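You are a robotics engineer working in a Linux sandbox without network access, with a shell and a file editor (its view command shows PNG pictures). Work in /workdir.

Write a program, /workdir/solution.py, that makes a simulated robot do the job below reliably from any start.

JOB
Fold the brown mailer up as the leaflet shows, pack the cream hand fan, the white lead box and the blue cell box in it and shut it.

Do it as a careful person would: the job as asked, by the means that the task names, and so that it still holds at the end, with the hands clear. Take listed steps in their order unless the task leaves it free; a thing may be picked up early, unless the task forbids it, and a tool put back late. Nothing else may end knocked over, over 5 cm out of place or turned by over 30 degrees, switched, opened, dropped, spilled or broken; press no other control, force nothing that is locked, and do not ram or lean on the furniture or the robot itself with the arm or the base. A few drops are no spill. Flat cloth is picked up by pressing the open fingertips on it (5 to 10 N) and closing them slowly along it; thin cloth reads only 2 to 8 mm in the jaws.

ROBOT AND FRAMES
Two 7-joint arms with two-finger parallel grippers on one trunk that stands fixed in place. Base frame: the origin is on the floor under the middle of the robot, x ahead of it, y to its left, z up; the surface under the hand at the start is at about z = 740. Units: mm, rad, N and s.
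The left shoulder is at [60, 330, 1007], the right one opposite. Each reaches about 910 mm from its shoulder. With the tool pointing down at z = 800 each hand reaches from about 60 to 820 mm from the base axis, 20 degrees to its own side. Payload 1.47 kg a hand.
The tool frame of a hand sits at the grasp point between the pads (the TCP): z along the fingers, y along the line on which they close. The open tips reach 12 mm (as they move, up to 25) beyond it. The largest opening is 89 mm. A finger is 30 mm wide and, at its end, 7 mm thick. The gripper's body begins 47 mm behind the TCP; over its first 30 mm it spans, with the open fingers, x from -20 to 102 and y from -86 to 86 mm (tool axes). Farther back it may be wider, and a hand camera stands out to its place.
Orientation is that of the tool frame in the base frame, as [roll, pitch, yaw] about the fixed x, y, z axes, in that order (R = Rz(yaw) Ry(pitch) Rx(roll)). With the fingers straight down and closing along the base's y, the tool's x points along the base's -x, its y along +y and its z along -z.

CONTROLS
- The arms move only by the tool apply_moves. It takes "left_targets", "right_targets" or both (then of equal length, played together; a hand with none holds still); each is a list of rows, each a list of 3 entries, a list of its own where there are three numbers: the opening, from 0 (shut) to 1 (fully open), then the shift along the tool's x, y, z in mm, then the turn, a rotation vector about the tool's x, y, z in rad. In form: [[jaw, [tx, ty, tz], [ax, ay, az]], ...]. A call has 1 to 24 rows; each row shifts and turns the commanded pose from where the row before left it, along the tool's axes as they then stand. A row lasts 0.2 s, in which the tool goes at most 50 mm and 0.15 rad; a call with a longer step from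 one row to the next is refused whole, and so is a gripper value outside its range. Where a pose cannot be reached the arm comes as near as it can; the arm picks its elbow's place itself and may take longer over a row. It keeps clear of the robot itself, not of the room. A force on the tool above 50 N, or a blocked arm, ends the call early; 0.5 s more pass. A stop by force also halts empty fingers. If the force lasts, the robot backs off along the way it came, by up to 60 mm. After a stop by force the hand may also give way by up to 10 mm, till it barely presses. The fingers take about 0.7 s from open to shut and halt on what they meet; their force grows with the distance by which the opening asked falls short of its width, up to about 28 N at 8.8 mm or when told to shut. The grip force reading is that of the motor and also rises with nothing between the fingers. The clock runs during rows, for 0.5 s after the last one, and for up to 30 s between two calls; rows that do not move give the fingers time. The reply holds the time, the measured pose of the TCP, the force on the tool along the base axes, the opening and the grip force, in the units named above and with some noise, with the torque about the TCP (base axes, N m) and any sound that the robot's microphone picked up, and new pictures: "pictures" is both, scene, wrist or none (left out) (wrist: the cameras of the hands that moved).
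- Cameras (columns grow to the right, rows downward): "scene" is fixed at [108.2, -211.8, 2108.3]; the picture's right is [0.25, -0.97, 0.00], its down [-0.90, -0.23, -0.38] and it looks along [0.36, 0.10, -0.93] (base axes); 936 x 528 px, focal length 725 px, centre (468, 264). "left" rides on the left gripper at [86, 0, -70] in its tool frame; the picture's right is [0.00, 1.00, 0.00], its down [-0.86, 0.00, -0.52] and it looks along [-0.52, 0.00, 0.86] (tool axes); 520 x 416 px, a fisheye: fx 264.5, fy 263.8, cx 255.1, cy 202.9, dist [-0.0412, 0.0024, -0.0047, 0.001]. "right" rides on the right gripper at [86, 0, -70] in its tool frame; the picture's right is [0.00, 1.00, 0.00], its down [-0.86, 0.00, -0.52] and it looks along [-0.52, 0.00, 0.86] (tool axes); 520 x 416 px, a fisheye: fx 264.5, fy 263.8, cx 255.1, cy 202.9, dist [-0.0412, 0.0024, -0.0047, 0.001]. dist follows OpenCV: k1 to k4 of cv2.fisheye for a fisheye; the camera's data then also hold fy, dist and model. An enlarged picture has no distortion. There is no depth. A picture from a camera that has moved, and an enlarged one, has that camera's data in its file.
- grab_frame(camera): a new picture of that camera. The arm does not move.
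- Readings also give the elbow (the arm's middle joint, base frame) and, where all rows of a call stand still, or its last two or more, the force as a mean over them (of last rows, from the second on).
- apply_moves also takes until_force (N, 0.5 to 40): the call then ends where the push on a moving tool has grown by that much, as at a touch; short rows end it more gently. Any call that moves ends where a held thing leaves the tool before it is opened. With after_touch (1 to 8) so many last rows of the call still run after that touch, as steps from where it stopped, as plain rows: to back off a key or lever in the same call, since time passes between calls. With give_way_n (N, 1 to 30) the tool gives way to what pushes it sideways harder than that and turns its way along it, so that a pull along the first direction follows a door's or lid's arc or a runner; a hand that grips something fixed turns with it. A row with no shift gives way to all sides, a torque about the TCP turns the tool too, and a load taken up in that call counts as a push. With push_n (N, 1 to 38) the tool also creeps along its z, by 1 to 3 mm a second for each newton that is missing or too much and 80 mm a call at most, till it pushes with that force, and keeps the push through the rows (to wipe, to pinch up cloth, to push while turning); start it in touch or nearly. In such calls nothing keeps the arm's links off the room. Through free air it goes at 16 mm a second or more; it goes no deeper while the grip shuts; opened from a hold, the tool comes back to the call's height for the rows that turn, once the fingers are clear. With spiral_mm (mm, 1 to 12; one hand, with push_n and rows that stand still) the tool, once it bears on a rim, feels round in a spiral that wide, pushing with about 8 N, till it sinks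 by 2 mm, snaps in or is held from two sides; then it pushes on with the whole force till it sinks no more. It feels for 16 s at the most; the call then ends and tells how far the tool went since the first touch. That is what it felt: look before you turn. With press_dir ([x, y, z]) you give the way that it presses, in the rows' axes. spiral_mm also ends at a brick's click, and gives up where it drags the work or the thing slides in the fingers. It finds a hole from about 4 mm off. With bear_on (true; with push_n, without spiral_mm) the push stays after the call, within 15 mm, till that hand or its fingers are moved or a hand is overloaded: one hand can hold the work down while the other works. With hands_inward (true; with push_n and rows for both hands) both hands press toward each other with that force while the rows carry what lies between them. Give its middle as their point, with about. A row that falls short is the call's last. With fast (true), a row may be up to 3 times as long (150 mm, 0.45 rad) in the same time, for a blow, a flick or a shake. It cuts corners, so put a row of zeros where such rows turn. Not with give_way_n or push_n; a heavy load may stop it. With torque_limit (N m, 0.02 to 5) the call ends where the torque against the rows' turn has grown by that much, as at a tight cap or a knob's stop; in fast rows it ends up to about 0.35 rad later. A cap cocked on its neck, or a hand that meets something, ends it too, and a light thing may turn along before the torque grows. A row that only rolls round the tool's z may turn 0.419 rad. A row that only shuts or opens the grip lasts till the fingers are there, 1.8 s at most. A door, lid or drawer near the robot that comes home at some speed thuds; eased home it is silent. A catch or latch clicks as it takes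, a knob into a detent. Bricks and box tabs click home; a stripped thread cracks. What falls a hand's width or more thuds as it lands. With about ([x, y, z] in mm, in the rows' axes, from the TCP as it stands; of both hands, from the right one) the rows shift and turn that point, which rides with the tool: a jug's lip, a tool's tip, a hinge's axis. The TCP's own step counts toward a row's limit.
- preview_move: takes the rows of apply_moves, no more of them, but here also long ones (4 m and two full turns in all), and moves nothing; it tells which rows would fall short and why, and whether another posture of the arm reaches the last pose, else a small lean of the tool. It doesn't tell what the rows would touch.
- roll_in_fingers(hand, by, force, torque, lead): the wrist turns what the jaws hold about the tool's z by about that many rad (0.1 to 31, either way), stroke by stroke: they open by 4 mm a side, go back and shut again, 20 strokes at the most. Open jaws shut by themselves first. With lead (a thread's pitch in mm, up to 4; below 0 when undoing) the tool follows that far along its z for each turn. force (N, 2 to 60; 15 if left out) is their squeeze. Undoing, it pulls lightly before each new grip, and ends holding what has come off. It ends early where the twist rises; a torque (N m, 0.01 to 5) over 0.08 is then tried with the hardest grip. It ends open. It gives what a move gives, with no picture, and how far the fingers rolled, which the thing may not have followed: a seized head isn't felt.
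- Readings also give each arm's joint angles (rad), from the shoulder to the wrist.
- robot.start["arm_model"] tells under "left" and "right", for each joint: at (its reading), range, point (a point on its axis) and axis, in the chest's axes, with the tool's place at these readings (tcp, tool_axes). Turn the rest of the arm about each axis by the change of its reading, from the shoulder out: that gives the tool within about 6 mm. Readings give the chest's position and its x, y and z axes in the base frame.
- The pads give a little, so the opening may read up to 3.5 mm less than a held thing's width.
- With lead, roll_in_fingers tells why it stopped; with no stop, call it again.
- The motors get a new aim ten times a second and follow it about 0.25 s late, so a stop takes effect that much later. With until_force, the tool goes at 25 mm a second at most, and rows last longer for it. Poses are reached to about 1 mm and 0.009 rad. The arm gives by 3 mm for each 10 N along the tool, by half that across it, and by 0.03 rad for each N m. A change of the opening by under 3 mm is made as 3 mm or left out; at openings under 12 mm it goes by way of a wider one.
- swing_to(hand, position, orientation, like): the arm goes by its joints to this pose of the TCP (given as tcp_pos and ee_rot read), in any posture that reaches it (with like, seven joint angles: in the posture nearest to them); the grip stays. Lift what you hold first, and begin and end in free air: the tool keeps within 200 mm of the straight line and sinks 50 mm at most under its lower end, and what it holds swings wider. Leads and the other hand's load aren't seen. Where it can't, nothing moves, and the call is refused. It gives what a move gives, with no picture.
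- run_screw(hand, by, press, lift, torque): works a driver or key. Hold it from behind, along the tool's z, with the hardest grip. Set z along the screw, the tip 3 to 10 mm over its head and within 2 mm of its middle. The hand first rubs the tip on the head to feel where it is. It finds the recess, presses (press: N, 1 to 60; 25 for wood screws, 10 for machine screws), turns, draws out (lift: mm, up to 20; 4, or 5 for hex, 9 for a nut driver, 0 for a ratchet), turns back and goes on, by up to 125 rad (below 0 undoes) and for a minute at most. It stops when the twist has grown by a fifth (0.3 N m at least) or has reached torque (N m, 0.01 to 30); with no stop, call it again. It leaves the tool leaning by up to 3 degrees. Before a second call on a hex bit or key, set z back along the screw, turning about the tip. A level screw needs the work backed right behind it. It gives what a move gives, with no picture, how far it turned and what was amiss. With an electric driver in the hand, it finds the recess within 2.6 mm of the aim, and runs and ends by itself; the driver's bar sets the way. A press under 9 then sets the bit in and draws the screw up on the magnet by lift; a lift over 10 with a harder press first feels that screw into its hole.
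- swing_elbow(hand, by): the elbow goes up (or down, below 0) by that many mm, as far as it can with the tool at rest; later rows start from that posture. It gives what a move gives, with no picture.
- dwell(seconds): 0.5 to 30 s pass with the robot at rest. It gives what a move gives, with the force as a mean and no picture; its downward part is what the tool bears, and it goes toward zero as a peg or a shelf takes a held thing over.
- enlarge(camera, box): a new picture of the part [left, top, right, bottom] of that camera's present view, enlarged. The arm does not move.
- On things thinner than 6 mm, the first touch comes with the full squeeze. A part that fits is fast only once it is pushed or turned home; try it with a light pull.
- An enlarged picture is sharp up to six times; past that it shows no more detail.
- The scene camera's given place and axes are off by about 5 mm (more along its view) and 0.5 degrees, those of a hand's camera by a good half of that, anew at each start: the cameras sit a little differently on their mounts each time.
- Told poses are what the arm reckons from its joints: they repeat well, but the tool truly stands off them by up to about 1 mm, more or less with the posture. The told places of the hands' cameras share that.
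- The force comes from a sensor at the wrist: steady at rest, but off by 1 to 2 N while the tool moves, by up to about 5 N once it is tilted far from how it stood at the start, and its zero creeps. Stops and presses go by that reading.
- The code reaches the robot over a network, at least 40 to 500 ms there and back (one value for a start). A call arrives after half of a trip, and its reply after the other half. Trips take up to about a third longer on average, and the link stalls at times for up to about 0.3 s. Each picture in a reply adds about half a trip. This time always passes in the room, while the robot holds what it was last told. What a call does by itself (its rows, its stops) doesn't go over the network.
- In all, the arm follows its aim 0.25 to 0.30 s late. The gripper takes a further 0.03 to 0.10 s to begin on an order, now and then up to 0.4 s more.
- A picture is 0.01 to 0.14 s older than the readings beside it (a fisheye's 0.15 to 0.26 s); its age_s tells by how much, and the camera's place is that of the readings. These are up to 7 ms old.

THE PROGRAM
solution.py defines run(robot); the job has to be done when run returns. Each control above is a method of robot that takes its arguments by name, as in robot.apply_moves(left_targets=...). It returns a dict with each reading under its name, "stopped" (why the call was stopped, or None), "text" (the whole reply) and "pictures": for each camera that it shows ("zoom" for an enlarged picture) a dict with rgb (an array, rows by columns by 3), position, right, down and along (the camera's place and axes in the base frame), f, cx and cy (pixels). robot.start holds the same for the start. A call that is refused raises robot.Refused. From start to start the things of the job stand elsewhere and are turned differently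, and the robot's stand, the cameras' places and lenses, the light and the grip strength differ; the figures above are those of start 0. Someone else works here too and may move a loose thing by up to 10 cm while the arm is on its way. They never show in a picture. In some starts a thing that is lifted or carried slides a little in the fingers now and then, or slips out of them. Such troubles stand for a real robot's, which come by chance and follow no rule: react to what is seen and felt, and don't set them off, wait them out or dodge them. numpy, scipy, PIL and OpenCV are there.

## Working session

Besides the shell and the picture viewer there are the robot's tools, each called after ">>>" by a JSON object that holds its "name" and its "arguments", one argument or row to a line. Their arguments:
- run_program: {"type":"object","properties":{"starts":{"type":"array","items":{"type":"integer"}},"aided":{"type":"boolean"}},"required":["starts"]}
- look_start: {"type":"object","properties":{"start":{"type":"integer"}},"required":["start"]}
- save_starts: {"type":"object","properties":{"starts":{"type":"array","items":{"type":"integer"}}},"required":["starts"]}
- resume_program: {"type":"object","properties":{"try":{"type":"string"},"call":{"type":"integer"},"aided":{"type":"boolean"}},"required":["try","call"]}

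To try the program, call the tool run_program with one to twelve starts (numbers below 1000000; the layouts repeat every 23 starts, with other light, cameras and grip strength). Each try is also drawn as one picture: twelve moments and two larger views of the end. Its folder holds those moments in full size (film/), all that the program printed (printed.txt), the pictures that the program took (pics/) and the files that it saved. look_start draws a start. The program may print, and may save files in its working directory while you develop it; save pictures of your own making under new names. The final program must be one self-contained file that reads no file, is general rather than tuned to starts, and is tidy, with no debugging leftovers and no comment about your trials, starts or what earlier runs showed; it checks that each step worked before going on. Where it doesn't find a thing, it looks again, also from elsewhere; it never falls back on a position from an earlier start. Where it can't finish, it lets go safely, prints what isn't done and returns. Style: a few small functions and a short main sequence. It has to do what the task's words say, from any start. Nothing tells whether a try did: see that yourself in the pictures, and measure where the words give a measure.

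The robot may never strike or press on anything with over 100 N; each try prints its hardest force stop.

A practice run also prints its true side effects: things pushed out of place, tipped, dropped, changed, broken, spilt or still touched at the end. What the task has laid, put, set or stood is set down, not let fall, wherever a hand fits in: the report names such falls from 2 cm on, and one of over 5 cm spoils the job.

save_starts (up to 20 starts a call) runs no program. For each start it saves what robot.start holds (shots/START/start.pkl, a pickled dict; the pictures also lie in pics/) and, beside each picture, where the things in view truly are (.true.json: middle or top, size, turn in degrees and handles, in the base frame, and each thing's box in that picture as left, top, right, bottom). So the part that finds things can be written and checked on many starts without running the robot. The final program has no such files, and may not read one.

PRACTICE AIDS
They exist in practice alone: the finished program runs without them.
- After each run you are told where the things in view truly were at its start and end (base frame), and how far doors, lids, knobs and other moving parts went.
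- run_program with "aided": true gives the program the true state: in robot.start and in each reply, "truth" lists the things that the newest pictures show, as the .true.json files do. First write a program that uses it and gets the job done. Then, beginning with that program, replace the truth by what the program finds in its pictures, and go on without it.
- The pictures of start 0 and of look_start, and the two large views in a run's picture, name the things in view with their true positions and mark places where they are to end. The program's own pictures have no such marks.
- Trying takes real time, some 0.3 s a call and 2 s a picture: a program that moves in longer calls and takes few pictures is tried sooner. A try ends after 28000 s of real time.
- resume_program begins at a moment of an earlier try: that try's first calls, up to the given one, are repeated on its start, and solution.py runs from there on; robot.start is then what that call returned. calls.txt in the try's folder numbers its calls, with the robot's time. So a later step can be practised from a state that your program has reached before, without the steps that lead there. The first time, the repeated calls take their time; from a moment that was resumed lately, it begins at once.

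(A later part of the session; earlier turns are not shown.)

```bash
cd /workdir; cat dev/p/d_see.py dev/p/e_find.py
```

```text
GROUND = ['table', 'floor']


def balanced(rgb):
    """A picture with its tint and brightness set so that the table's green is the same in any light."""
    r, g, b = np.float32(rgb).transpose(2, 0, 1)
    green = (r < 0.75 * g - 3) & (b < 1.1 * g) & (g > 30)
    cast, level = (np.median(b[green] / g[green]) / 0.87, np.median(g[green])) if green.mean() > 0.02 else (1, 100)
    return np.float32(np.dstack([r * cast ** 0.6, g, b / cast]) * 100 / level)


def colours(rgb):
    """Masks of the colours of the scene."""
    r, g, b = cv2.GaussianBlur(rgb, (0, 0), 0.8).transpose(2, 0, 1)
    blue = (b > 1.15 * g + 4) & (b + r > 1.95 * g)
    ground = (r < 0.84 * g - 3) & (b + r < 1.9 * g)
    card = (r > 1.07 * g) & (g > 1.22 * b + 2) & (r < 1.6 * g) & (g < 1.8 * b)
    return {'table': ground & (b < 1.08 * g), 'floor': ground & (b > 1.12 * g), 'card': card, 'blue': blue,
            'pale': (r > 0.88 * g) & (r < 1.25 * g) & (r > 110) & ~card & ~blue}


def camera_pose(picture, error):
    """The told place of a camera, put right by its mounting error (mm and degrees along its own axes)."""
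    told = pose(picture['position'], np.column_stack([picture[k] for k in ('right', 'down', 'along')]))
    return told @ pose(error[:3], cv2.Rodrigues(np.radians(error[3:]))[0])


def pixels(picture, rays):
    """The columns and rows at which a picture shows rays in its camera's axes."""
    x, y, z = np.moveaxis(rays, -1, 0)
    scale = 1 / np.maximum(z, 1e-6)
    if picture.get('model') == 'fisheye':
        out = np.hypot(x, y) + 1e-9
        angle = np.minimum(np.arctan2(out, z), 1.4)
        scale = angle * np.polyval([*picture['dist'][::-1], 1], angle ** 2) / out
    return np.clip([picture['cx'] + picture['f'] * scale * x, picture['cy'] + picture.get('fy', picture['f']) * scale * y], -9, 9999)


def sample(picture, rays):
    """The colours that a picture shows along rays in its camera's axes; black where it shows nothing of use."""
    rgb = balanced(picture['rgb'])
    if picture.get('model') == 'fisheye':
        rgb[int(picture['cy'] + 0.5 * picture['fy']):] = 0  # the gripper's body
    return cv2.remap(rgb, *np.float32(pixels(picture, rays)), cv2.INTER_LINEAR)


def painted_out(picture, error, solids):
    """A picture in which these pale solids look like card."""
    mask, T = np.zeros(picture['rgb'].shape[:2], np.uint8), np.linalg.inv(camera_pose(picture, error))
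    for corners in solids:
        cv2.fillConvexPoly(mask, cv2.convexHull(np.int32(pixels(picture, corners @ T[:3].T).T)), 1)
    mask = cv2.dilate(mask, np.ones((7, 7))) & ~colours(balanced(picture['rgb']))['blue']
    return {**picture, 'rgb': np.where(mask[..., None], [135, 104, 69], picture['rgb'])}


def plan_view(picture, error, frame, reach, step):
    """Colour masks of a square in the plane of a frame; rows go along its y and columns along its x."""
    x, y = np.meshgrid(*[np.arange(-reach, reach + 1, step)] * 2)
    T = np.linalg.inv(camera_pose(picture, error)) @ frame
    return colours(sample(picture, np.dstack([x, y]) @ T[:3, :2].T + T[:3, 3]))


class Outline:
    """Where a picture shows a colour, and where the background, round the given solids; free of distortion."""
    SIZE = 560

    def __init__(self, picture, error, solids, colour, background):
        corners = np.vstack(solids) @ np.linalg.inv(camera_pose(picture, error)).T
        ahead = (corners.min(0) + corners.max(0))[:3] / 2
        radius = np.linalg.norm(corners[:, :3] - ahead, axis=1).max() + 40
        self.picture, self.f = picture, self.SIZE / 2 * np.linalg.norm(ahead) / radius
        self.turn = pose(R=Rot.align_vectors([unit(ahead)], [Z])[0].as_matrix())
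        x, y = (np.indices([self.SIZE] * 2)[::-1] - self.SIZE / 2) / self.f
        masks = colours(sample(picture, np.dstack([x, y, np.ones_like(x)]) @ self.turn[:3, :3].T))
        self.rgb = np.uint8(np.clip(sample(picture, np.dstack([x, y, np.ones_like(x)]) @ self.turn[:3, :3].T), 0, 255))  # DEV
        fore, back = (cv2.GaussianBlur(np.any([masks[c] for c in names], 0).astype(np.float32), (0, 0), 1 + self.f / picture['f'])
                      for names in (colour, background))
        self.known = np.uint8(fore + back > 0.6) * 255
        self.shown = self.shrunk(np.uint8(fore > back) * 255)

    def shrunk(self, mask):
        return cv2.resize(mask & self.known, None, fx=0.25, fy=0.25, interpolation=cv2.INTER_AREA).astype(np.float32) / 255

    def drawn(self, solids, error):
        T, mask = np.linalg.inv(camera_pose(self.picture, error) @ self.turn), np.zeros_like(self.known)
        for corners in solids:
            p = corners @ T.T
            at = 16 * (self.f * p[:, :2] / np.maximum(p[:, 2:3], 10) + self.SIZE / 2)
            cv2.fillConvexPoly(mask, cv2.convexHull(np.int32(at)), 255, shift=4)
        return mask


def fit(pictures, colour, background, model, unknowns):
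    """Tune the unknowns (each a first guess, its spread and a small step) from coarse to fine, until the solids that
    model makes of them match the pictures. Gives the values, the share of the area that misses and the share in view."""
    def masks(x):
        solids, errors = model(x)
        return [o.drawn(solids, errors[camera]) for o, (camera, _) in zip(outlines, pictures)]

    def misses(x, blur):
        return np.concatenate([cv2.GaussianBlur(o.shrunk(m) - o.shown, (0, 0), blur).ravel() for o, m in zip(outlines, masks(x))])

    guess, spread, step = np.array(unknowns, float).T
    x, stiff, (solids, errors) = guess.copy(), np.diag(0.05 / spread ** 2), model(guess)
    outlines = [Outline(picture, errors[camera], solids, colour, background) for camera, picture in pictures]
    for blur in (7, 3, 1.2):
        for _ in range(10):
            J = np.array([(misses(x + d, blur) - misses(x - d, blur)) / (2 * d.sum()) for d in np.diag(step)])
            change = np.linalg.solve(J @ J.T + stiff, stiff @ (guess - x) - J @ misses(x, blur))
            size = np.abs(change / step).max() / blur
            x += change / max(1, size / 3)
            if size < 0.08:
                break
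    whole = masks(x)
    seen = [o.shrunk(m) for o, m in zip(outlines, whole)]
    fit.last = outlines, seen  # DEV
    wrong = sum((np.abs(m - o.shown) * cv2.dilate(m, np.ones((13, 13)))).sum() for o, m in zip(outlines, seen))
    return x, (wrong + 1) / (np.sum(seen) + 1), np.sum(seen) / (np.count_nonzero(whole) / 16 + 1)


def lying(T, turn_step):
    """The unknowns of a thing that lies on the table near T."""
    return list(zip(place_of(T), (50, 50, 30), (1.5, 1.5, turn_step)))


def lookout(s):
    return tips((s * 240, -40, 300), (s * 18, -28))


def outer_lookout(s):
    return tips((s * 190, 20, 300), (s * 8, 0), s * U)


def inner_lookout(s):
    return tips((s * 270, 40, 190), (s * 25, 0), 0.3 * V - s * U)


def drawn_in(rig, s, T):
    T = rig.box @ T
    while stretch(s, T) > 600:
        T = pose(to_shoulder(s, T) * [0.02, 0.02, 0]) @ T
    return np.linalg.inv(rig.box) @ T


def view_from(rig, where, pictures='wrist'):
    """Raise both hands, take them to these lookouts, or as near as they come, and give the pictures."""
    low = {s: pose((s * 30, -20, 260 - rig.here(s)[2, 3])) @ rig.here(s) for s in HAND if rig.here(s)[2, 3] < 200}
    if low:
        rig.attempt(low)
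    for s in HAND:
        rig.unwind(s)
    rig.attempt({s: drawn_in(rig, s, where(s)) for s in HAND})
    for s in HAND:
        rig.raise_elbow(s)
    rig.attempt({s: rig.here(s) for s in HAND}, {s: OPEN for s in HAND}, pictures=pictures)
    return rig.pictures()


def votes(rig, pictures, frame, reach, step, plus, minus):
    """A plan of the table in which the pictures vote for the colours plus and against the colours minus."""
    plans = [plan_view(picture, rig.error[camera], frame, reach, step) for camera, picture in pictures]
    return np.sign(sum(np.float32(np.any([m[c] for c in plus], 0)) - np.any([m[c] for c in minus], 0) for m in plans))


def footprint(solids, reach, step):
    mask = np.zeros([2 * reach // step + 1] * 2, np.uint8)
    for corners in solids:
        cv2.fillConvexPoly(mask, cv2.convexHull(np.int32((corners[:, :2] + reach) / step + 0.5)), 1)
    return mask


def search_blank(rig, pictures):
    """Slide and turn the flat blank's shape over a plan of the table."""
    plan, best = votes(rig, pictures, on_table(500, 0, 0), 900, 6, ['card'], GROUND), []
    for yaw in range(-180, 180, 4):
        shape = np.float32(footprint(mailer_solids(turned(Z, yaw)), 420, 6))
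        _, score, _, (x, y) = cv2.minMaxLoc(cv2.filter2D(plan, -1, 1.3 * shape - 0.3 * cv2.dilate(shape, np.ones((15, 15))), borderType=0))
        best.append((score / shape.sum(), 500 + 6 * x - 900, 6 * y - 900, yaw))
    score, *place = max(best)
    return on_table(*place) if score > 0.4 else None


def calibrate(rig, pictures):
    """Fit the flat blank's place and the hand cameras' mounting errors to pictures taken from several sides."""
    def model(x):
        return mailer_solids(on_table(*x[:3])), {'left': x[3:9], 'right': x[9:]}
    x, miss, _ = fit(pictures, ['card'], GROUND, model, lying(rig.box, 0.5) + ([(0, 3, 2)] * 3 + [(0, 0.3, 0.3)] * 3) * 2)
    rig.note('calibrate', miss, x[3:])  # DEV
    rig.box = on_table(*x[:3])
    rig.error.update(model(x)[1])
    return miss < 0.03


def find_edge(rig, pictures):
    """The table's front edge, as a frame with x along it and y onto the table."""
    frame, best = rig.box @ pose(-100 * V), []
    plan = votes(rig, pictures, frame, 450, 2, ['table'], ['floor'])
    points, sign = 2.0 * np.argwhere(plan)[:, ::-1] - 450, plan[plan != 0]
    for yaw in np.arange(-50, 50, 0.25):
        profile = np.bincount(np.int32(points @ [-sin(yaw), cos(yaw)] + 700.5), sign, 1400)
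        rise = np.convolve(profile, np.r_[np.linspace(0, 1, 12), 0, np.linspace(-1, 0, 12)], 'same')
        best.append((rise.max(), yaw, rise.argmax() - 700))
    score, yaw, offset = max(best)
    rig.note('edge score', score)  # DEV
    return frame @ turned(Z, yaw) @ pose(offset * V) if score > 200 else None


def measure(rig, pictures, expected, worst=0.04):
    """Fit the mailer's place and the named creases, from their expected and their former angles. Tells whether it fits."""
    def model(x):
        return mailer_solids(on_table(*x[:3]), **{**rig.fold, **dict(zip(expected, x[3:]))}), rig.error
    place, fits = rig.box, []
    for angles in [expected.values(), [rig.fold.get(name, 0) for name in expected]] * 2:
        x, miss, seen = fit(pictures, ['card'], GROUND, model, lying(place, 0.5) + [(deg, 20, 2) for deg in angles])
        rig.compare(x, expected, miss, seen)  # DEV
        place = on_table(*x[:3])
        fits.append((miss if seen > 0.3 else 1, x.tolist()))
        if min(fits)[0] < 0.04:
            break
    miss, x = min(fits)
    if miss < worst:
        rig.box = on_table(*x[:3])
        rig.fold.update(zip(expected, x[3:]))
    return miss < worst


def look(rig, **expected):
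    """Measure the mailer from the lookouts: the named creases, and those that can still swing."""
    loose = ['lid'] if rig.fold.get('left_outer', 0) > 80 else ['lid', 'front', 'back']
    expected = {**{name: rig.fold.get(name, 0) for name in loose}, **expected}
    if not any(measure(rig, view_from(rig, where), expected, worst) for where, worst in ((lookout, 0.04), (outer_lookout, 0.05), (lookout, 0.08))):
        raise Stuck('the mailer does not look as it should')


def sight(rig, name, picture, guess):
    """Fit an item to one picture. Gives its place, the share of it that misses and the share in view."""
    own = ITEMS[name].colours
    x, miss, seen = fit([picture], own, [c for c in (*GROUND, 'card', 'blue') if c not in own],
                        lambda x: (item_solids(name, on_table(*x)), rig.error), lying(guess, 1.5))
    rig.note('sight', name, picture[0], x, miss, seen)  # DEV
    return on_table(*x), miss, seen


def blobs(rig, name, camera, picture):
    """First guesses at an item: patches of its colour and size that the table or the card surrounds."""
    item, plan = ITEMS[name], plan_view(picture, rig.error[camera], on_table(500, 0, 0, 12), 750, 3)
    area, mask = footprint(item.solids, 120, 3).sum(), np.uint8(np.any([plan[c] for c in item.colours], 0))
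    mask = cv2.morphologyEx(cv2.morphologyEx(mask, cv2.MORPH_CLOSE, np.ones((3, 3))), cv2.MORPH_OPEN, np.ones((4, 4)))
    for blob in cv2.findContours(mask, cv2.RETR_EXTERNAL, cv2.CHAIN_APPROX_NONE)[0]:
        (x, y), (w, h), yaw = cv2.minAreaRect(blob)
        if 0.5 < cv2.contourArea(blob) / area < 2.5 and max(w, h) < 3.3 * np.sqrt(area):
            inside, near = (cv2.drawContours(np.zeros_like(mask), [blob], 0, 1, width) > 0 for width in (-1, 12))
            blue = plan['blue'][inside].mean() > 0.15
            if blue == ('blue' in item.colours) and (plan['table'] | plan['card'])[near & ~inside].mean() > 0.4:
                for flip in (0, 180)[:len(item.solids)]:
                    yield on_table(500 + 3 * x - 750, 3 * y - 750, yaw + 90 * (h > w) + flip)


def search_item(rig, name, pictures, within):
    """Take the best fit of the item on the working part of the table, near enough to its last place. Tells whether there is one."""
    last, fits = rig.items.get(name, rig.box), []
    packed = [corners for other, berth in rig.packed.items() for corners in item_solids(other, rig.box @ berth)]
    for camera, picture in pictures:
        picture = painted_out(picture, rig.error[camera], packed)
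        for guess in blobs(rig, name, camera, picture):
            taken = any(apart(guess, place) < 45 for other, place in rig.items.items() if other != name)
            if apart(guess, last) < within and 0 < step_between(rig.edge, guess)[0][1] < 540 and not taken:
                place, miss, seen = sight(rig, name, (camera, picture), guess)
                if miss < 0.25 and seen > 0.6:
                    fits.append((miss + (1 - seen) / 2 + apart(guess, last) / 2000 + 0.1 * (camera == 'scene'), place))
    if fits:
        rig.items[name] = min(fits, key=lambda found: found[0])[1]
    return bool(fits)


def find_item(rig, name, pictures=()):
    """Search the pictures at hand, and then new ones from the lookouts and from over both sides of the table."""
    def aside(v):
        return lambda s: tips((s * 380, v, 280), (0, -15))
    if not search_item(rig, name, pictures, 650):
        if not any(search_item(rig, name, view_from(rig, where, 'both'), 650) for where in (lookout, aside(-80), aside(120), outer_lookout)):
            raise Stuck(f'the {name} is not to be seen')


def shows(rig, name, place):
    """Whether the picture just taken has the item's own colour over enough of this place."""
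    (camera, picture), solids, own = rig.pictures()[0], item_solids(name, place), ITEMS[name].colours[:1]
    view = Outline(picture, rig.error[camera], solids, own, [c for c in (*GROUND, 'card', 'blue', 'pale') if c not in own])
    wanted = view.shrunk(view.drawn(solids, rig.error[camera]))
    rig.note('shows', (wanted * view.shown).sum() / (wanted.sum() + 1), wanted.sum())  # DEV
    return (wanted * view.shown).sum() > 0.45 * wanted.sum()


def survey(rig):
    """Find the blank, the table's edge and the items. Gives the pictures that were taken."""
    blank = search_blank(rig, rig.pictures())
    for s in sorted(HAND, key=lambda s: s * rig.aim[s][1, 3]):
        rig.swing(s, tips((s * 260, 0, 300), cam=s * U))
    for _ in range(3):
        if blank is not None:
            rig.box = blank
            pictures = [p for where in (outer_lookout, inner_lookout, lookout) for p in view_from(rig, where, 'both')][::-1]
            close = [p for p in pictures if p[0] != 'scene']
            rig.edge = find_edge(rig, close) if calibrate(rig, close) else None
            if rig.edge is not None:
                for name in ITEMS:
                    find_item(rig, name, pictures)
                return pictures
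        blank = search_blank(rig, view_from(rig, lookout, 'both'))
    raise Stuck("the flat mailer or the table's edge is not to be seen")
```

```bash
cd /workdir; cat dev/p/k_items.py dev/p/n_lid.py dev/p/x_main.py dev/p/y_dev.py
```

```text
def inside(place):
    return np.all(np.abs(place[:2, 3]) < [HALF_U, HALF_V])


def lies(rig, name):
    return np.linalg.inv(rig.box) @ rig.items[name]


def hand_for(rig, name):
    """The hand on the item's own side, unless the item is too far for it."""
    s, place = ITEMS[name].hand, rig.items[name]
    return s if from_shoulder(s, place) < max(690, from_shoulder(-s, place)) else -s


def holding(name, place, walled):
    """The hand's pose round an item at this place. Between walls it leans away from the near one and from the lid."""
    lean = np.clip(0.48 * (place[:3, 3] + 15 * V) @ place[:3, 1], -15, 15) * walled
    return place @ turned(U, lean) @ tips((ITEMS[name].along, 0, ITEMS[name].height), cam=U, gap=ITEMS[name].width)


def pick(rig, s, name, walls=False):
    """Grip the item, looking again on the way in case it has been moved."""
    width = ITEMS[name].width

    def grasp():
        if len(ITEMS[name].solids) == 1 and rig.items[name][:2, 0] @ ([0, -1] if walled else [1, -0.6 * s]) < 0:
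            rig.items[name] = rig.items[name] @ turned(Z, 180)
        return holding(name, pose(walled * CARD * Z) @ lies(rig, name), walled)

    for _ in range(5):
        if walls:
            make_room(rig, name)
        walled = walls and inside(lies(rig, name))
        wide = width + (12 if walled else 26)
        aside = {-s: np.linalg.inv(rig.box) @ tips((400, s * 330, TABLE + 300), cam=U)} if s != ITEMS[name].hand else {}
        over = rig.attempt({s: pose(110 * Z) @ grasp(), **aside}, {s: wide}, rest=1, pictures='wrist')
        if not (over and (walled or search_item(rig, name, rig.pictures(), 160))):
            find_item(rig, name)
            continue
        rig.move({s: [pose(110 * Z) @ grasp(), pose(55 * Z) @ grasp()]}, speed=30)
        if rig.attempt({s: grasp()}, speed=10, until_force=5, pictures='wrist'):
            place, miss, seen = sight(rig, name, rig.pictures()[0], rig.items[name])
            shift, turn = step_between(rig.items[name], place)
            if walled or miss < 0.35 and seen > 0.3 and np.linalg.norm(shift) < 7 and abs(turn[2]) < 0.15:
                if 15 < rig.grip(s, 0) < width + 5:
                    return
                rig.grip(s, wide)
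        rig.shift(s, 110 * Z)
    raise Stuck(f'the {name} cannot be gripped')


def make_room(rig, name):
    """Slide the mailer sideways from an item that lies too close outside it for the hand to get down."""
    u, v, _ = lies(rig, name)[:3, 3]
    if abs(u) < 215 and -140 < v < 180 and not inside(lies(rig, name)):
        view_from(rig, lookout)
        move_mailer(rig, 1, pose((u - 245 * np.sign(u)) * rig.edge[:3, 0]) @ rig.box)
        find_item(rig, name, rig.pictures())


def carry(rig, s, way, T):
    """Take the held item along a way and lower it until it bears; let go if that is near the hand pose T. Tells whether it was."""
    width = rig.opening(s)
    if not (rig.attempt({s: way}, speed=35, rest=1) and rig.holds(s)):
        return False
    if rig.attempt({s: pose(14 * Z) @ T}, speed=10, until_force=4):
        rig.attempt({s: pose(-3 * Z) @ T}, speed=3, until_force=3)
    rig.note('set down', rig.here(s)[2, 3] - T[2, 3])  # DEV
    if not rig.holds(s) or rig.here(s)[2, 3] > T[2, 3] + 15:
        return False
    rig.grip(s, width + 7)
    return True


def park(rig, s, name, place):
    for _ in range(3):
        pick(rig, s, name)
        there = pose(step_between(rig.box, place)[0] - step_between(rig.box, rig.items[name])[0]) @ rig.here(s)
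        if carry(rig, s, [pose(52 * Z) @ rig.here(s), pose(52 * Z) @ there], there):
            rig.items[name] = pose(place[:3, 3], rig.items[name][:3, :3])
            return rig.shift(s, 110 * Z)
        rig.let_go()
    raise Stuck(f'the {name} cannot be set aside')


def clear_space(rig, pictures, route):
    """Move each item that lies where the blank or the hands will pass to the nearest free part of the table."""
    spot, reach, step = route[-1], 700, 4
    local = np.linalg.inv(spot)
    passed = [c for A, B in zip(route, route[1:]) for k in range(7) for c in mailer_solids(local @ between(A, B, k / 6))]
    passed = footprint(passed + [bar(-265, 265, 800, 0, 0)], reach, step)
    bare = cv2.medianBlur(votes(rig, pictures, spot, reach, step, ['table'], []), 5) > 0
    shifts = sorted(((u, v) for u in range(-900, 901, 15) for v in range(-900, 901, 15)), key=lambda d: np.hypot(*d))

    def room(area, name, place):
        solids = item_solids(name, local @ place)
        points = np.vstack(solids + [c.mean(0) for c in solids])[:, :2]
        return step * area[tuple(np.clip(np.int32((points + reach) / step + 0.5), 0, len(area) - 1).T[::-1])].min()

    def distances(mask):
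        return cv2.distanceTransform(np.uint8(mask), cv2.DIST_L2, 3)

    def under(name):
        return cv2.dilate(footprint(item_solids(name, local @ rig.items[name]), reach, step), np.ones((7, 7))) > 0

    for name in ITEMS:
        s = hand_for(rig, name)
        bare |= under(name)
        if room(distances(passed == 0), name, rig.items[name]) < 18:
            area = distances(bare & (passed == 0) & ~np.any([under(other) for other in ITEMS if other != name], 0))
            places = (spot @ pose((*d, 0)) @ local @ rig.items[name] for d in shifts)
            place = next((T for T in places if 260 < from_shoulder(s, T) < 620 and room(area, name, T) > 32), None)
            if place is None:
                raise Stuck(f'there is no room to set the {name} aside')
            park(rig, s, name, place)


def lay_in(rig, name, berth):
    """Lay the item in its berth, or put it back if it does not go down there. Tells whether it is seen in the berth."""
    s = hand_for(rig, name)
    pick(rig, s, name, walls=True)
    start, there = rig.here(s), holding(name, berth, True)
    beside = holding(name, pose((s * 300, -20, 88)) @ turned(Z, 90 - s * 45), False)
    way = [pose(88 * Z) @ start, *[beside] * (not inside(start)), pose(85 * Z) @ there]
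    laid = carry(rig, s, way, there)
    if rig.holds(s) and not carry(rig, s, way[::-1], start):
        raise Stuck(f'the {name} can be neither packed nor put back')
    rig.move({s: rig.here(s) @ pose(-85 * Z)}, speed=25, rest=1, pictures='wrist')
    laid = laid and shows(rig, name, rig.box @ berth)
    rig.move({s: [pose((s * 100, -30, 40)) @ rig.here(s), drawn_in(rig, s, lookout(s))]})
    return laid


def pack(rig, name):
    u, v, turn = ITEMS[name].berth
    berth = pose((u, v, CARD)) @ turned(Z, turn)
    for _ in range(4):
        if tried(rig, f'pack the {name}', lambda rig: lay_in(rig, name, berth)):
            rig.packed[name] = berth
            del rig.items[name]
            return
        look(rig)
        find_item(rig, name, rig.pictures())
    raise Stuck(f'the {name} does not stay in its place')


def fold_wings(rig):
    """Both hands pinch a wing from above; each in turn bends its own in while the other steadies the lid."""
    def grasp(s, deg, back_off=0):
        upright = tips((s * 143, HALF_V, 180), (s * 24, 0), -s * U)
        return panel('wing', s, back=90, wing=deg) @ np.linalg.inv(panel('back', back=90)) @ upright @ pose(-back_off * Z)
    rig.move({s: pose((s * 40, -90, 20)) @ grasp(s, 0, 55) for s in HAND}, {s: 70 for s in HAND})
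    rig.move({s: [grasp(s, 0, 55), grasp(s, 0)] for s in HAND}, speed=25)
    rig.move({s: grasp(s, 0) for s in HAND}, {s: 0 for s in HAND})
    for s in HAND:
        rig.move({s: [grasp(s, deg) for deg in (*range(20, 121, 20), 100, 80, 60)]}, speed=15)
    rig.attempt({s: grasp(s, 60) for s in HAND}, {s: 24 for s in HAND})
    rig.move({s: [grasp(s, 60, 55), pose((s * 70, -20, 0)) @ grasp(s, 60, 55)] for s in HAND})


def over_wing(s, u):
    return tips((s * u, HALF_V, 160), (s * 65, 0), s * U, 64)


def flatten_wings(rig):
    """From both sides at once, slide the open jaws over the lid's edges and squeeze the wings flat against it."""
    rig.move({s: [pose((s * 30, 0, 50)) @ over_wing(s, 175), over_wing(s, 165)] for s in HAND}, {s: 64 for s in HAND}, rest=1)
    rig.move({s: over_wing(s, 78) for s in HAND}, speed=10)
    rig.attempt({s: over_wing(s, 78) for s in HAND}, {s: 0 for s in HAND})
    rig.call('dwell', seconds=1)


def fold_tuck(rig):
    """Sweep the tuck flap forward while the other hand still holds the lid."""
    def sweep(deg):
        return against(panel('tuck', back=90, tuck=deg), (s * 20, 337), (s * 25, np.interp(deg, [0, 60], [10, 0])), s * U)
    def leave(h):
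        rig.grip(h, 64)
        rig.move({h: over_wing(h, 170)}, speed=20)
    s = leading_side(rig)
    flatten_wings(rig)
    leave(s)
    rig.move({s: [pose((s * 160, 30, 10)) @ sweep(0), pose(30 * V) @ sweep(0)]}, {s: 0}, rest=1)
    rig.move({s: [sweep(deg) for deg in (*range(0, 121, 15), 120, 100, 75, 50)] + [pose((s * 60, 0, 40)) @ sweep(50)]}, speed=12)
    leave(-s)


def lead_flap_in(rig):
    """The open jaws of one hand straddle the lid's front edge, bend the tuck flap under and lead it in behind
    the front wall; the other hand keeps the mailer from sliding back."""
    def astride(lid, flap, reach=47, lean=0):
        p = panel('tuck', back=90, lid=lid, tuck=flap) @ [0, 294 + reach, 0, 1]
        return tips(p[:3], (0, lean), s * U, 56, (0, s * 28, 0))
    def bent(lid, lean, flap=118):
        return astride(lid, flap, 56 * cos(lid + lean) / sin(flap), lean)
    def on_lid(lid):
        p = panel('lid', back=90, lid=lid) @ [0, 250, 0, 1]
        return tips(p[:3], (0, 0), s * U, 60, (0, -s * 30, 0))
    s = leading_side(rig)
    stop = against(panel('back', back=90), (0, HALF_V + 30), (-s * 55, 36))
    way_in = [pose((-s * 185, 20, 100)) @ stop, pose((-s * 120, 28, 50)) @ stop, pose((-s * 40, 25, 10)) @ stop]
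    first = np.clip(rig.fold['lid'], 0, 35)
    bend = [astride(first + more, flap) for more, flap in ((0, 45), (2, 60), (9, 74), (20, 90))]
    bend += [bent(lid, lean) for lid, lean in ((35, 0), (45, -4), (55, -9), (60, -11)) if lid > first + 24]
    rig.move({-s: way_in, s: pose(25 * Z) @ bend[0]}, {-s: 0, s: 56}, rest=1)
    rig.move({-s: [pose(15 * V) @ stop, stop]}, speed=15)
    rig.move({s: bend}, speed=12)
    rig.move({s: [bent(66, -14), bent(74, -18)]}, speed=5)
    rig.move({s: on_lid(75)}, {s: 60}, speed=5)
    rig.move({s: [on_lid(81), on_lid(88)]}, speed=8)
    rig.move({s: pose(45 * Z) @ rig.here(s), -s: way_in[::-1]})


def press_lid(rig):
    """Press the lid home. Tells whether it went down level with the walls."""
    s = leading_side(rig)
    top = tips((0, -48, 67.5), cam=s * U)
    rig.move({s: [pose((s * 40, 0, 90)) @ top, pose(40 * Z) @ top]}, {s: 0})
    rig.attempt({s: pose(-4 * Z) @ top}, speed=5, until_force=18)
    height = rig.measured(s)[2, 3] - (rig.box @ top)[2, 3]
    rig.note('lid top', height)  # DEV
    rig.move({s: pose(70 * Z) @ top})
    return height < 7


def fold(rig, what, action, **ranges):
    """Do a folding step until each named crease (lowest angle, first guess, highest angle) stands within its range."""
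    for _ in range(7):
        tried(rig, what, action)
        look(rig, **{name: usual for name, (_, usual, _) in ranges.items()})
        if all(low <= rig.fold[name] <= high for name, (low, _, high) in ranges.items()):
            return
    raise Stuck(f'could not {what}')


def lock_side(rig, s):
    """Fold a side wall and seat it, until both of its tabs have been heard to click home."""
    side, clicks = HAND[s], rig.clicks
    for _ in range(3):
        fold(rig, f'fold the {side} side', lambda rig: fold_side(rig, s), **{side + '_outer': (80, 90, 100)})
        seat_tabs(rig, s)
        if rig.clicks >= clicks + 2:
            return
    raise Stuck(f'the {side} tabs do not click home')


def prepare(rig):
    pictures = survey(rig)
    clear_space(rig, pictures, [rig.box, overhanging(rig), working_spot(rig, True), working_spot(rig, False)])
    look(rig)


def raise_walls(rig):
    sides = cycle(s for s in HAND if s != far_side(rig))
    ears = {f'{side}_back_ear': (-80, -38, 30) for side in HAND.values()}
    fold(rig, 'raise the front wall', fold_front_wall, front=(58, 75, 100))
    fold(rig, 'raise the back wall', lambda rig: fold_back_wall(rig, next(sides)), back=(80, 97, 110), **ears)


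def turn_ears_in(rig):
    centre(rig, -1)
    for s, side in HAND.items():
        fold(rig, f'turn the {side} ears in', lambda rig: fold_ears(rig, s), **{f'{side}_{end}_ear': (66, 83, 130) for end in ('front', 'back')})


def lock_sides(rig):
    for s in HAND:
        lock_side(rig, s)
    rig.fold.update(front=89, back=90, left_outer=90, right_outer=90, lid=0)


def pack_items(rig):
    for name in ITEMS:
        pack(rig, name)


def bend_lid_flaps(rig):
    centre(rig, 1)
    look(rig, left_wing=0, right_wing=0, lid=0)
    fold(rig, 'bend the wings in', fold_wings, left_wing=(45, 58, 110), right_wing=(45, 58, 110))
    fold(rig, 'bend the tuck flap in', fold_tuck, left_wing=(87, 97, 125), right_wing=(87, 97, 125), tuck=(45, 60, 100), lid=(-15, 0, 15))


def shut_lid(rig):
    fold(rig, 'lead the tuck flap in', lead_flap_in, lid=(70, 78, 100), tuck=(76, 95, 150))
    for _ in range(3):
        level = press_lid(rig)
        look(rig, lid=80)
        if level and rig.fold['lid'] > 81:
            return
    raise Stuck('the lid does not stay down')


def run(robot):
    rig, steps = Rig(robot), [prepare, raise_walls, turn_ears_in, lock_sides, pack_items, bend_lid_flaps, shut_lid]
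    try:
        while steps:
            steps[0](rig)
            steps.pop(0)
    except Stuck as trouble:
        print(f'Stopped: {trouble}. Not done:', ', '.join(step.__name__.replace('_', ' ') for step in steps))
        with suppress(Stuck):
            rig.let_go()

np.set_printoptions(precision=1, suppress=True, linewidth=200)
import pickle, zlib, os, sys, time
REPLAY = None
SNAP = ()
class Tape:
    """records replies; plays the first ones back when a try is resumed"""
    def __init__(s, robot):
        s.refused = []; s.robot = robot; s.Refused = robot.Refused; s.log = [('start', s.pack(robot.start))]; s.old = []; s.start = robot.start
        if REPLAY and not globals().get('MOCK'):
            s.old = pickle.load(open(f'/workdir/runs/{REPLAY[0]}/tape.pkl', 'rb'))[:REPLAY[1] + 1]
            s.log = s.old[:1]; s.start = s.unpack(s.old[0][1])
    def pack(s, r): return None if globals().get('MOCK') else zlib.compress(pickle.dumps(dict(r)), 1)
    def unpack(s, b): return pickle.loads(zlib.decompress(b))
    def live(s): return len(s.log) >= len(s.old)
    def __getattr__(s, name):
        def f(**a):
            if not s.live():
                n, b = s.old[len(s.log)]; assert n == name, (len(s.log), n, name)
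                s.log.append((n, b)); return s.unpack(b)
            try: r = getattr(s.robot, name)(**a)
            except s.Refused as e: s.refused.append((len(s.log), name, str(e))); raise
            s.log.append((name, s.pack(r))); return r
        return f
    def save(s):
        if not globals().get('MOCK'): pickle.dump(s.log, open('tape.pkl', 'wb'))
def short(k): return ''.join(w[0] for w in k.replace('_', ' ').split())
class DevRig(Rig):
    def __init__(self, robot):
        super().__init__(Tape(robot)); self.truth = {}; self.take(self.reading); self.lines = []; self.sc = self.reading['pictures']['scene']; DevRig.me = self
    def take(self, r):
        self.last = {x['name']: x for x in r.get('truth', []) or []}
        for k, x in self.last.items():
            if k in ITEMS and k in self.truth and np.linalg.norm(np.subtract(x['centre'], self.truth[k]['centre'])) > 3:
                self.note('   moved', k, (np.linalg.inv(self.box) @ [*x['centre'], 1])[:3], 'yaw', x['yaw'] - place_of(self.box)[2], 'tilt', x['tilt'])
        self.truth.update(self.last)
    def note(self, *a):
        self.lines.append(' '.join(f'{x:.3g}' if isinstance(x, (float, np.floating)) else str(x) for x in a))
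    def call(self, name, **a):
        try: super().call(name, **a)
        except Stuck as e: self.note('!! refused', str(e)[:150]); raise
        r = self.reading; f = sys._getframe(1)
        while f.f_code.co_name in ('attempt', 'move', 'shift', 'grip', 'bear', 'press', 'lift', 'swing'): f = f.f_back
        hands = [s for s in (-1, 1) if HAND[s] + '_targets' in a or name != 'apply_moves']
        odd = [(r['stopped'] or '').replace('as much as was asked', 'asked.')[:90]] + [l for l in r['text'].split('\n') if 'out of reach' in l] + [str(r.get('heard') or '')]
        if f.f_code.co_name != 'raise_elbow': self.note(len(self.robot.log) - 1, f"t{r['time']:.0f} {f.f_code.co_name}:{f.f_lineno}", *(f"{HAND[s][0]}{np.int32((np.linalg.inv(self.box) @ self.measured(s) @ [0, 0, tip_reach(self.opening(s)), 1])[:3].round())} F{np.int32(self.force(s).round())} g{self.opening(s):.0f}" for s in hands), *('!! ' + x for x in odd if x))
        if r.get('truth'): self.take(r)
        if f.f_code.co_name in SNAP and self.robot.live(): self.snap()
    def state(self):
        m = self.last.get('brown mailer'); d = ''
        if m: d = f"d={np.array(place_of(np.linalg.inv(self.box) @ on_table(*m['centre'][:2], m['yaw'])))} t{m['tilt']}"
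        return d + ' ' + ' '.join(f"{short(k[13:])}={x['now']:.0f}" for k, x in sorted(self.last.items()) if 'now' in x and abs(x['now']) > 2.5)
    def snap(self, half=260):
        if not self.truth or not self.robot.live() or globals().get('MOCK'): return
        c = self.sc; d = self.box[:3, 3] + self.box[:3, 1] * 40 + [0, 0, 60] - c['position']; z = d @ c['along']
        u = c['cx'] + c['f'] * (d @ c['right']) / z; v = c['cy'] + c['f'] * (d @ c['down']) / z; r = half * c['f'] / z
        self.take(self.robot.robot.enlarge(camera='scene', box=[int(b) for b in (max(0, u - r * 1.3), max(0, v - r), min(936, u + r * 1.3), min(528, v + r))]))
        self.note('   snap', self.state())
    def compare(self, x, names, miss, seen):
        old, self.box = self.box, on_table(*x[:3])
        self.note('LOOK', np.array(x[:3]), 'moved', np.array(place_of(np.linalg.inv(old) @ self.box)), f'miss {miss:.3f} seen {seen:.2f}', *(f'{short(k)}={v:.0f}' for k, v in zip(names, x[3:])), '| true', self.state())
        self.box = old
Rig, plain_run = DevRig, run
def run(robot):
    t = time.time()
    try: plain_run(robot)
    finally:
        me = DevRig.me; me.robot.save()
        if not globals().get('MOCK'): open('log.txt', 'w').write('\n'.join(me.lines) + '\n')
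        print([l for l in me.lines if l.startswith('==')][-1:], f'{time.time() - t:.0f}s real')
```

```bash
cd /workdir; cat dev/p/m_fold.py
```

```text
def slant(rig):
    """By how many degrees the table is turned to the left from standing square in front of the robot."""
    return place_of(rig.edge)[2] + 90


def far_side(rig):
    """The arm from which a slanting table is turned away, or 0."""
    return int(np.sign(slant(rig)) * (abs(slant(rig)) > 12))


def leading_side(rig):
    """The hand for the work that is far back on the table."""
    return -far_side(rig) or 1


def lifting_side(rig):
    """The far arm, or the side on which the front wall lies nearer to the table's edge."""
    return far_side(rig) or (1 if rig.box[:3, 0] @ rig.edge[:3, 1] < np.clip(rig.box[1, 3] / 1000, -0.06, 0.06) else -1)


def overhang(rig):
    """How far the blank may stand out past the table's edge: less where the robot's stand is close to it."""
    return np.interp(rig.edge[:3, 3] @ rig.edge[:3, 1], [210, 260], [10, 18])


def overhanging(rig):
    """Where the blank has to lie for a finger to get under the end of its front wall, past the table's
    edge and at an easy distance from the lifting arm's shoulder."""
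    s, (x, _, yaw) = lifting_side(rig), place_of(np.linalg.inv(rig.edge) @ rig.box)
    x = step_between(rig.edge, working_spot(rig, True))[0][0] if far_side(rig) else x
    depth = (HALF_V + WALL) * cos(yaw) - s * 98 * sin(yaw) - overhang(rig) - 15 * abs(sin(yaw))
    places = [rig.edge @ pose((x + aside, depth, 0)) @ turned(Z, yaw) for aside in sorted(range(-300, 301, 2), key=abs)]
    return min(places, key=lambda T: max(abs(from_shoulder(s, T @ pose((s * 98, -205, 0))) - 472), 107))


def working_spot(rig, flat):
    """The place within easy reach of both arms. While the lid lies flat, it has to stay near the table's edge and more in line with it."""
    along, inward = rig.edge[:3, :2].T
    edge = rig.edge[:3, 3] @ inward
    middle = inward * np.clip(450, edge + 95, edge + (175 if flat else 270)) + along * 240 * along[0]
    return on_table(*middle[:2], slant(rig) * 0.55 * flat - 90)


def drag_to_edge(rig):
    for _ in range(8):
        s, way = -lifting_side(rig), step_between(rig.box, overhanging(rig))[0]
        if abs(rig.edge[:3, 1] @ rig.box[:3, :3] @ way) < overhang(rig) / 4 and np.linalg.norm(way) < 15:
            return
        touch = tips((0, 60, CARD), gap=OPEN)
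        rig.move({s: pose(25 * Z) @ touch}, {s: OPEN})
        rig.press(s, touch, 6)
        rig.note('drag', way)  # DEV
        rig.attempt({s: pose(unit(way) * min(1.4 * np.linalg.norm(way) + 2, 160)) @ rig.here(s)}, speed=5, push_n=6)
        rig.lift(s, 40 * Z)
        look(rig)
    raise Stuck("the blank does not slide to the table's edge")


def fold_front_wall(rig):
    """One finger of the open hand dips past the table's edge, feels for the wall, lifts it and creases it down over the floor."""
    def at(deg, deeper=0):
        tip_on = deg > 72
        p = panel('front', front=deg) @ [s * 98, -HALF_V - WALL + 10 * tip_on + deeper, 0, 1]
        return tips(p[:3], (0, -18), -s * U, OPEN, (0, -s * OPEN / 2, 0 if tip_on else -10))
    drag_to_edge(rig)
    s = lifting_side(rig)
    holder, beyond = tips((-s * 25, 52, CARD + 6), (-s * 25, 0), -s * U, OPEN), at(0, -4)
    rig.move({s: pose(70 * Z) @ beyond @ pose(-25 * Z), -s: pose(30 * Z) @ holder}, {s: OPEN, -s: OPEN})
    rig.press(-s, holder, 20, 2 * V)
    rig.move({s: beyond @ pose(-25 * Z)})
    rig.attempt({s: beyond}, speed=5, until_force=5)
    if apart(rig.here(s), beyond) > 8:
        raise Stuck('the finger does not get down past the front wall')
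    rig.attempt({s: at(0, 12)}, speed=1.5, until_force=3)
    felt = np.clip(rig.here(s)[1, 3] - at(0)[1, 3], -2, 4)
    rig.note('felt', felt)  # DEV
    rig.move({s: [at(deg, np.interp(deg, [20, 45], [felt + 4.5, 1])) for deg in (2, *range(5, 41, 5))]}, speed=8)
    rig.move({s: [at(deg) for deg in range(48, 121, 8)]}, speed=12)
    rig.move({s: [at(deg) for deg in range(124, 153, 4)]}, rest=2)
    rig.move({s: [at(deg) for deg in range(132, 59, -20)] + [pose(60 * Z) @ at(60)]})
    rig.lift(-s, 110 * Z)


def pinch_front_wall(rig, s, u=60, lean=18):
    grasp = tips((s * u, -HALF_V, 42), (s * lean, 0), s * U)
    rig.move({s: pose((0, -14, 60)) @ grasp}, {s: 70}, rest=1)
    rig.move({s: [pose(-10 * V) @ grasp, grasp]}, speed=25)
    if not 1 < rig.grip(s, 0) < 7:
        raise Stuck('the front wall is not between the fingers')
    return grasp


def slide(rig, s, place):
    """Slide the mailer to a place by its front wall. The hand keeps its grip."""
    grasp = pinch_front_wall(rig, s)
    rig.box = place
    rig.move({s: [pose(Z) @ grasp, grasp], -s: drawn_in(rig, -s, lookout(-s))}, speed=25, turn=0.07, rest=2, pictures='wrist')
    free, rig.fold['front'] = rig.fold['front'], 90
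    measure(rig, rig.pictures(), {name: rig.fold[name] for name in ('back', 'lid')})
    rig.fold['front'] = free
    return rig.here(s)


def move_mailer(rig, s, place):
    slide(rig, s, place)
    rig.grip(s, 50)
    rig.lift(s, 90 * Z)
    look(rig, back=90)


def centre(rig, s):
    spot = working_spot(rig, False)
    shift, turn = step_between(rig.box, spot)
    if np.linalg.norm(shift) > 30 or abs(turn[2]) > 0.15:
        move_mailer(rig, s, spot)


def behind_lid(s, deg, u, r, lean):
    """Shut fingertips against the outside of the back wall or lid, which stand at deg, r from the floor's crease."""
    back = np.interp(deg, [110, 165], [15, 6])
    return tips((s * u, HALF_V + r * cos(deg) + back * sin(deg), r * sin(deg) - back * cos(deg)), (s * lean[0], lean[1]))


def under_wing(s, deg):
    return behind_lid(s, deg, 123, 155, (np.interp(deg, [35, 95], [78, 50]), np.interp(deg, [35, 95], [-20, 30])))


def set_down(rig, s, grasp, finger):
    """Hand -s lowers the tipped mailer onto the fingers of hand s. Gives how far its wall has slid in the grip."""
    rig.attempt({-s: grasp, s: finger}, speed=4, until_force=12)
    rig.move({s: finger})
    rig.note('slid', rig.here(-s)[2, 3] - grasp[2, 3] + rig.force(-s)[2] / 4)  # DEV
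    return rig.here(-s)[2, 3] - grasp[2, 3]


def raise_lid(rig, s):
    """The other hand slides the blank to the working spot by its front wall and tips it up, so that
    hand s gets under the lid's wing and can raise the lid and the back wall together."""
    grasp, under = slide(rig, -s, working_spot(rig, True)), under_wing(s, 32)
    rig.move({-s: turned(V, -s * 23, -s * FLAP_END * U) @ grasp, s: pose((s * 117, -90, 130)) @ under}, {s: 0}, speed=30)
    rig.move({s: [pose((s * 97, 0, 60)) @ under, pose((s * 67, 0, 6)) @ under]})
    rig.move({s: pose(-s * 16 * U) @ under}, speed=20)
    set_down(rig, s, grasp, under)
    rig.grip(-s, 60)
    holder = tips((-s * 25, -5, CARD + 4), (-s * 20, -14), -s * U)
    rig.shift(-s, 80 * Z)
    rig.move({-s: [pose(120 * Z) @ holder, pose(50 * Z) @ holder]}, {-s: 0})
    rig.press(-s, holder)
    rig.move({s: [under_wing(s, deg) for deg in range(35, 96, 10)]}, speed=20, rest=1)
    rig.move({s: [under_wing(s, deg) for deg in range(85, 34, -10)]}, speed=30)
    rig.lift(-s, 110 * Z)


def fold_back_wall(rig, s):
    """Crease the back wall down over the floor, so that it stays upright when it has sprung back."""
    raise_lid(rig, s)
    holder = tips((-s * 166, -10, CARD + 7), (-s * 36, 0), V - s * U)
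    rig.move({-s: [pose((-s * 20, 0, 100)) @ holder, pose(20 * Z) @ holder]})
    rig.press(-s, holder, 20, -3 * V)
    over = [behind_lid(s, 97, 30, 120, (38, 32)), behind_lid(s, 100, -30, 80, (30, 26))]
    over += [behind_lid(s, deg, -40, 54, (22, np.interp(deg, [104, 140], [22, 0]))) for deg in range(106, 171, 8)]
    rig.move({s: [under_wing(s, deg) for deg in range(45, 96, 10)] + over[:3]}, speed=20)
    rig.move({s: over[3:]}, speed=5, rest=2)
    rig.call('dwell', seconds=7)
    rig.move({s: over[-2:1:-2] + [behind_lid(s, 82, 0, 80, (25, 24)), behind_lid(s, 76, 230, 110, (28, 15))]}, speed=30)
    rig.lift(-s, (-s * 30, 0, 110))


def fold_ears(rig, s):
    """Walk the shut fingertips round each ear's hinge until it lies close to its wall.
    The other hand holds the floor down, and its body keeps the lid from tipping forward."""
    def back(deg):
        at = s * (115 + np.interp(deg, [-60, 0, 90], [52, 63, 50])), 114
        return against(panel('back_ear', s, back=87, back_ear=deg), at, (s * 34, np.interp(deg, [-60, 0, 120, 165], [4, -4, -14, -26])), s * U)

    def front(deg):
        return against(panel('front_ear', s, front=68, front_ear=deg), (s * 167, -105), (s * 15, 0), s * U)

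    holder = tips((-s * 65, 14, CARD), cam=-s * U)
    rig.move({-s: [pose((-s * 150, -20, 120)) @ holder, pose((-s * 40, -50, 100)) @ holder, pose((0, -25, 40)) @ holder],
              s: [pose((s * 100, -120, 60)) @ back(-75), pose((s * 80, 30, 40)) @ back(-75)]}, {s: 0, -s: 0})
    rig.press(-s, holder, 18)
    rig.move({s: pose((0, 30, 40)) @ back(-75)})
    for ear, first, last in ((back, -75, 166), (front, -45, 160)):
        rig.move({s: pose((105 - ear(first)[2, 3]) * Z) @ ear(first)}, rest=1)
        rig.move({s: ear(first)}, speed=25)
        rig.move({s: [ear(deg) for deg in [*range(first, last, 15), last]]}, speed=15, rest=1)
        rig.move({s: [ear(135), ear(105), ear(70), pose((s * 50, 0, 70)) @ ear(60)]})
    rig.lift(-s, (-s * 40, -50, 100))


def straighten_back(rig, s):
    """Push the lid from behind until the back wall stands nearly upright: its ears then
    lie under the side walls' tops, and the lid's wings are still clear of the rising flaps."""
    way = [behind_lid(s, 70, 230, 110, (28, 15)), behind_lid(s, 72, 60, 110, (28, 24))]
    rig.move({s: way}, {s: 0})
    rig.move({s: behind_lid(s, 86, 60, 110, (28, 24))}, speed=8, rest=1)
    rig.move({s: way[::-1]})


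def fold_side(rig, s):
    """Raise the side flap, roll its inner wall over the ears and push its tabs along the floor to their slots."""
    def under(deg):
        spin = np.interp(deg, [50, 90], [0, 90])
        return against(panel('outer', s, outer=deg), (s * 228, -10), (s * np.interp(deg, [40, 90], [62, 25]), 0), cos(spin) * V + s * sin(spin) * U)

    def over(deg):
        P = panel('inner', s, outer=90, top=min(deg, 95), inner=max(deg - 95, 0))
        return against(P, (s * np.interp(deg, [0, 90, 120, 150], [228, 233, 236, 247]), -10), (s * np.interp(deg, [0, 60, 150], [25, 15, -12]), 0), s * U)

    start = tips((s * 216, -10, 66), (s * 62, 0))
    grasp = pinch_front_wall(rig, -s, 38, 25)
    if rig.fold['back'] < 88:
        straighten_back(rig, s)
    rig.move({s: pose((s * 90, 0, 70)) @ start}, {s: 0})
    pivot = HALF_U if rig.fold.get(HAND[-s] + '_outer', 0) > 45 else FLAP_END
    rig.move({-s: turned(V, -s * np.degrees(np.arcsin(112 / (pivot + 228))), -s * pivot * U) @ grasp}, speed=30)
    rig.move({s: [pose((s * 60, 0, 5)) @ start, start]}, speed=25)
    if set_down(rig, s, grasp, under(42)) * (pivot + 228) / (pivot - 38) > 24:
        raise Stuck('the mailer has slid in the fingers')
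    rig.bear(-s, rig.here(-s), 15, 3)
    rig.snap()  # DEV
    rig.move({s: [under(deg) for deg in range(50, 91, 10)]}, speed=15)
    rig.snap()  # DEV
    rig.fold.update({f'{HAND[s]}_{name}': deg for name, deg in dict(top=87, inner=93, front_ear=90, back_ear=90).items()})
    low = tips((s * 75, -10, 9), (-s * 14, 0), s * U)
    rig.move({s: [over(deg) for deg in range(15, 156, 10)] + [low]}, speed=12, until_force=22)
    rig.snap()  # DEV
    rig.attempt({s: low}, rest=20, push_n=27, press_dir=(low[:3, :3].T @ unit([s, 0, 0.15])).tolist())
    rig.lift(s, -s * 40 * U)
    rig.move({s: [tips((s * 84, -10, 90), cam=s * U), tips((s * 170, -10, 140), cam=s * U)]}, speed=25)
    rig.grip(-s, 50)
    rig.lift(-s, 90 * Z)


def seat_tabs(rig, s):
    """Press on top of the doubled side wall, which sends its tabs down into their slots."""
    seat = tips((s * 114, -10, 72), cam=s * U)
    rig.move({s: [pose((s * 20, 0, 70)) @ seat, pose(10 * Z) @ seat]}, {s: 0})
    rig.attempt({s: pose(-12 * Z) @ seat}, speed=3, until_force=15)
    rig.move({s: pose((s * 60, 0, 70)) @ seat})
```

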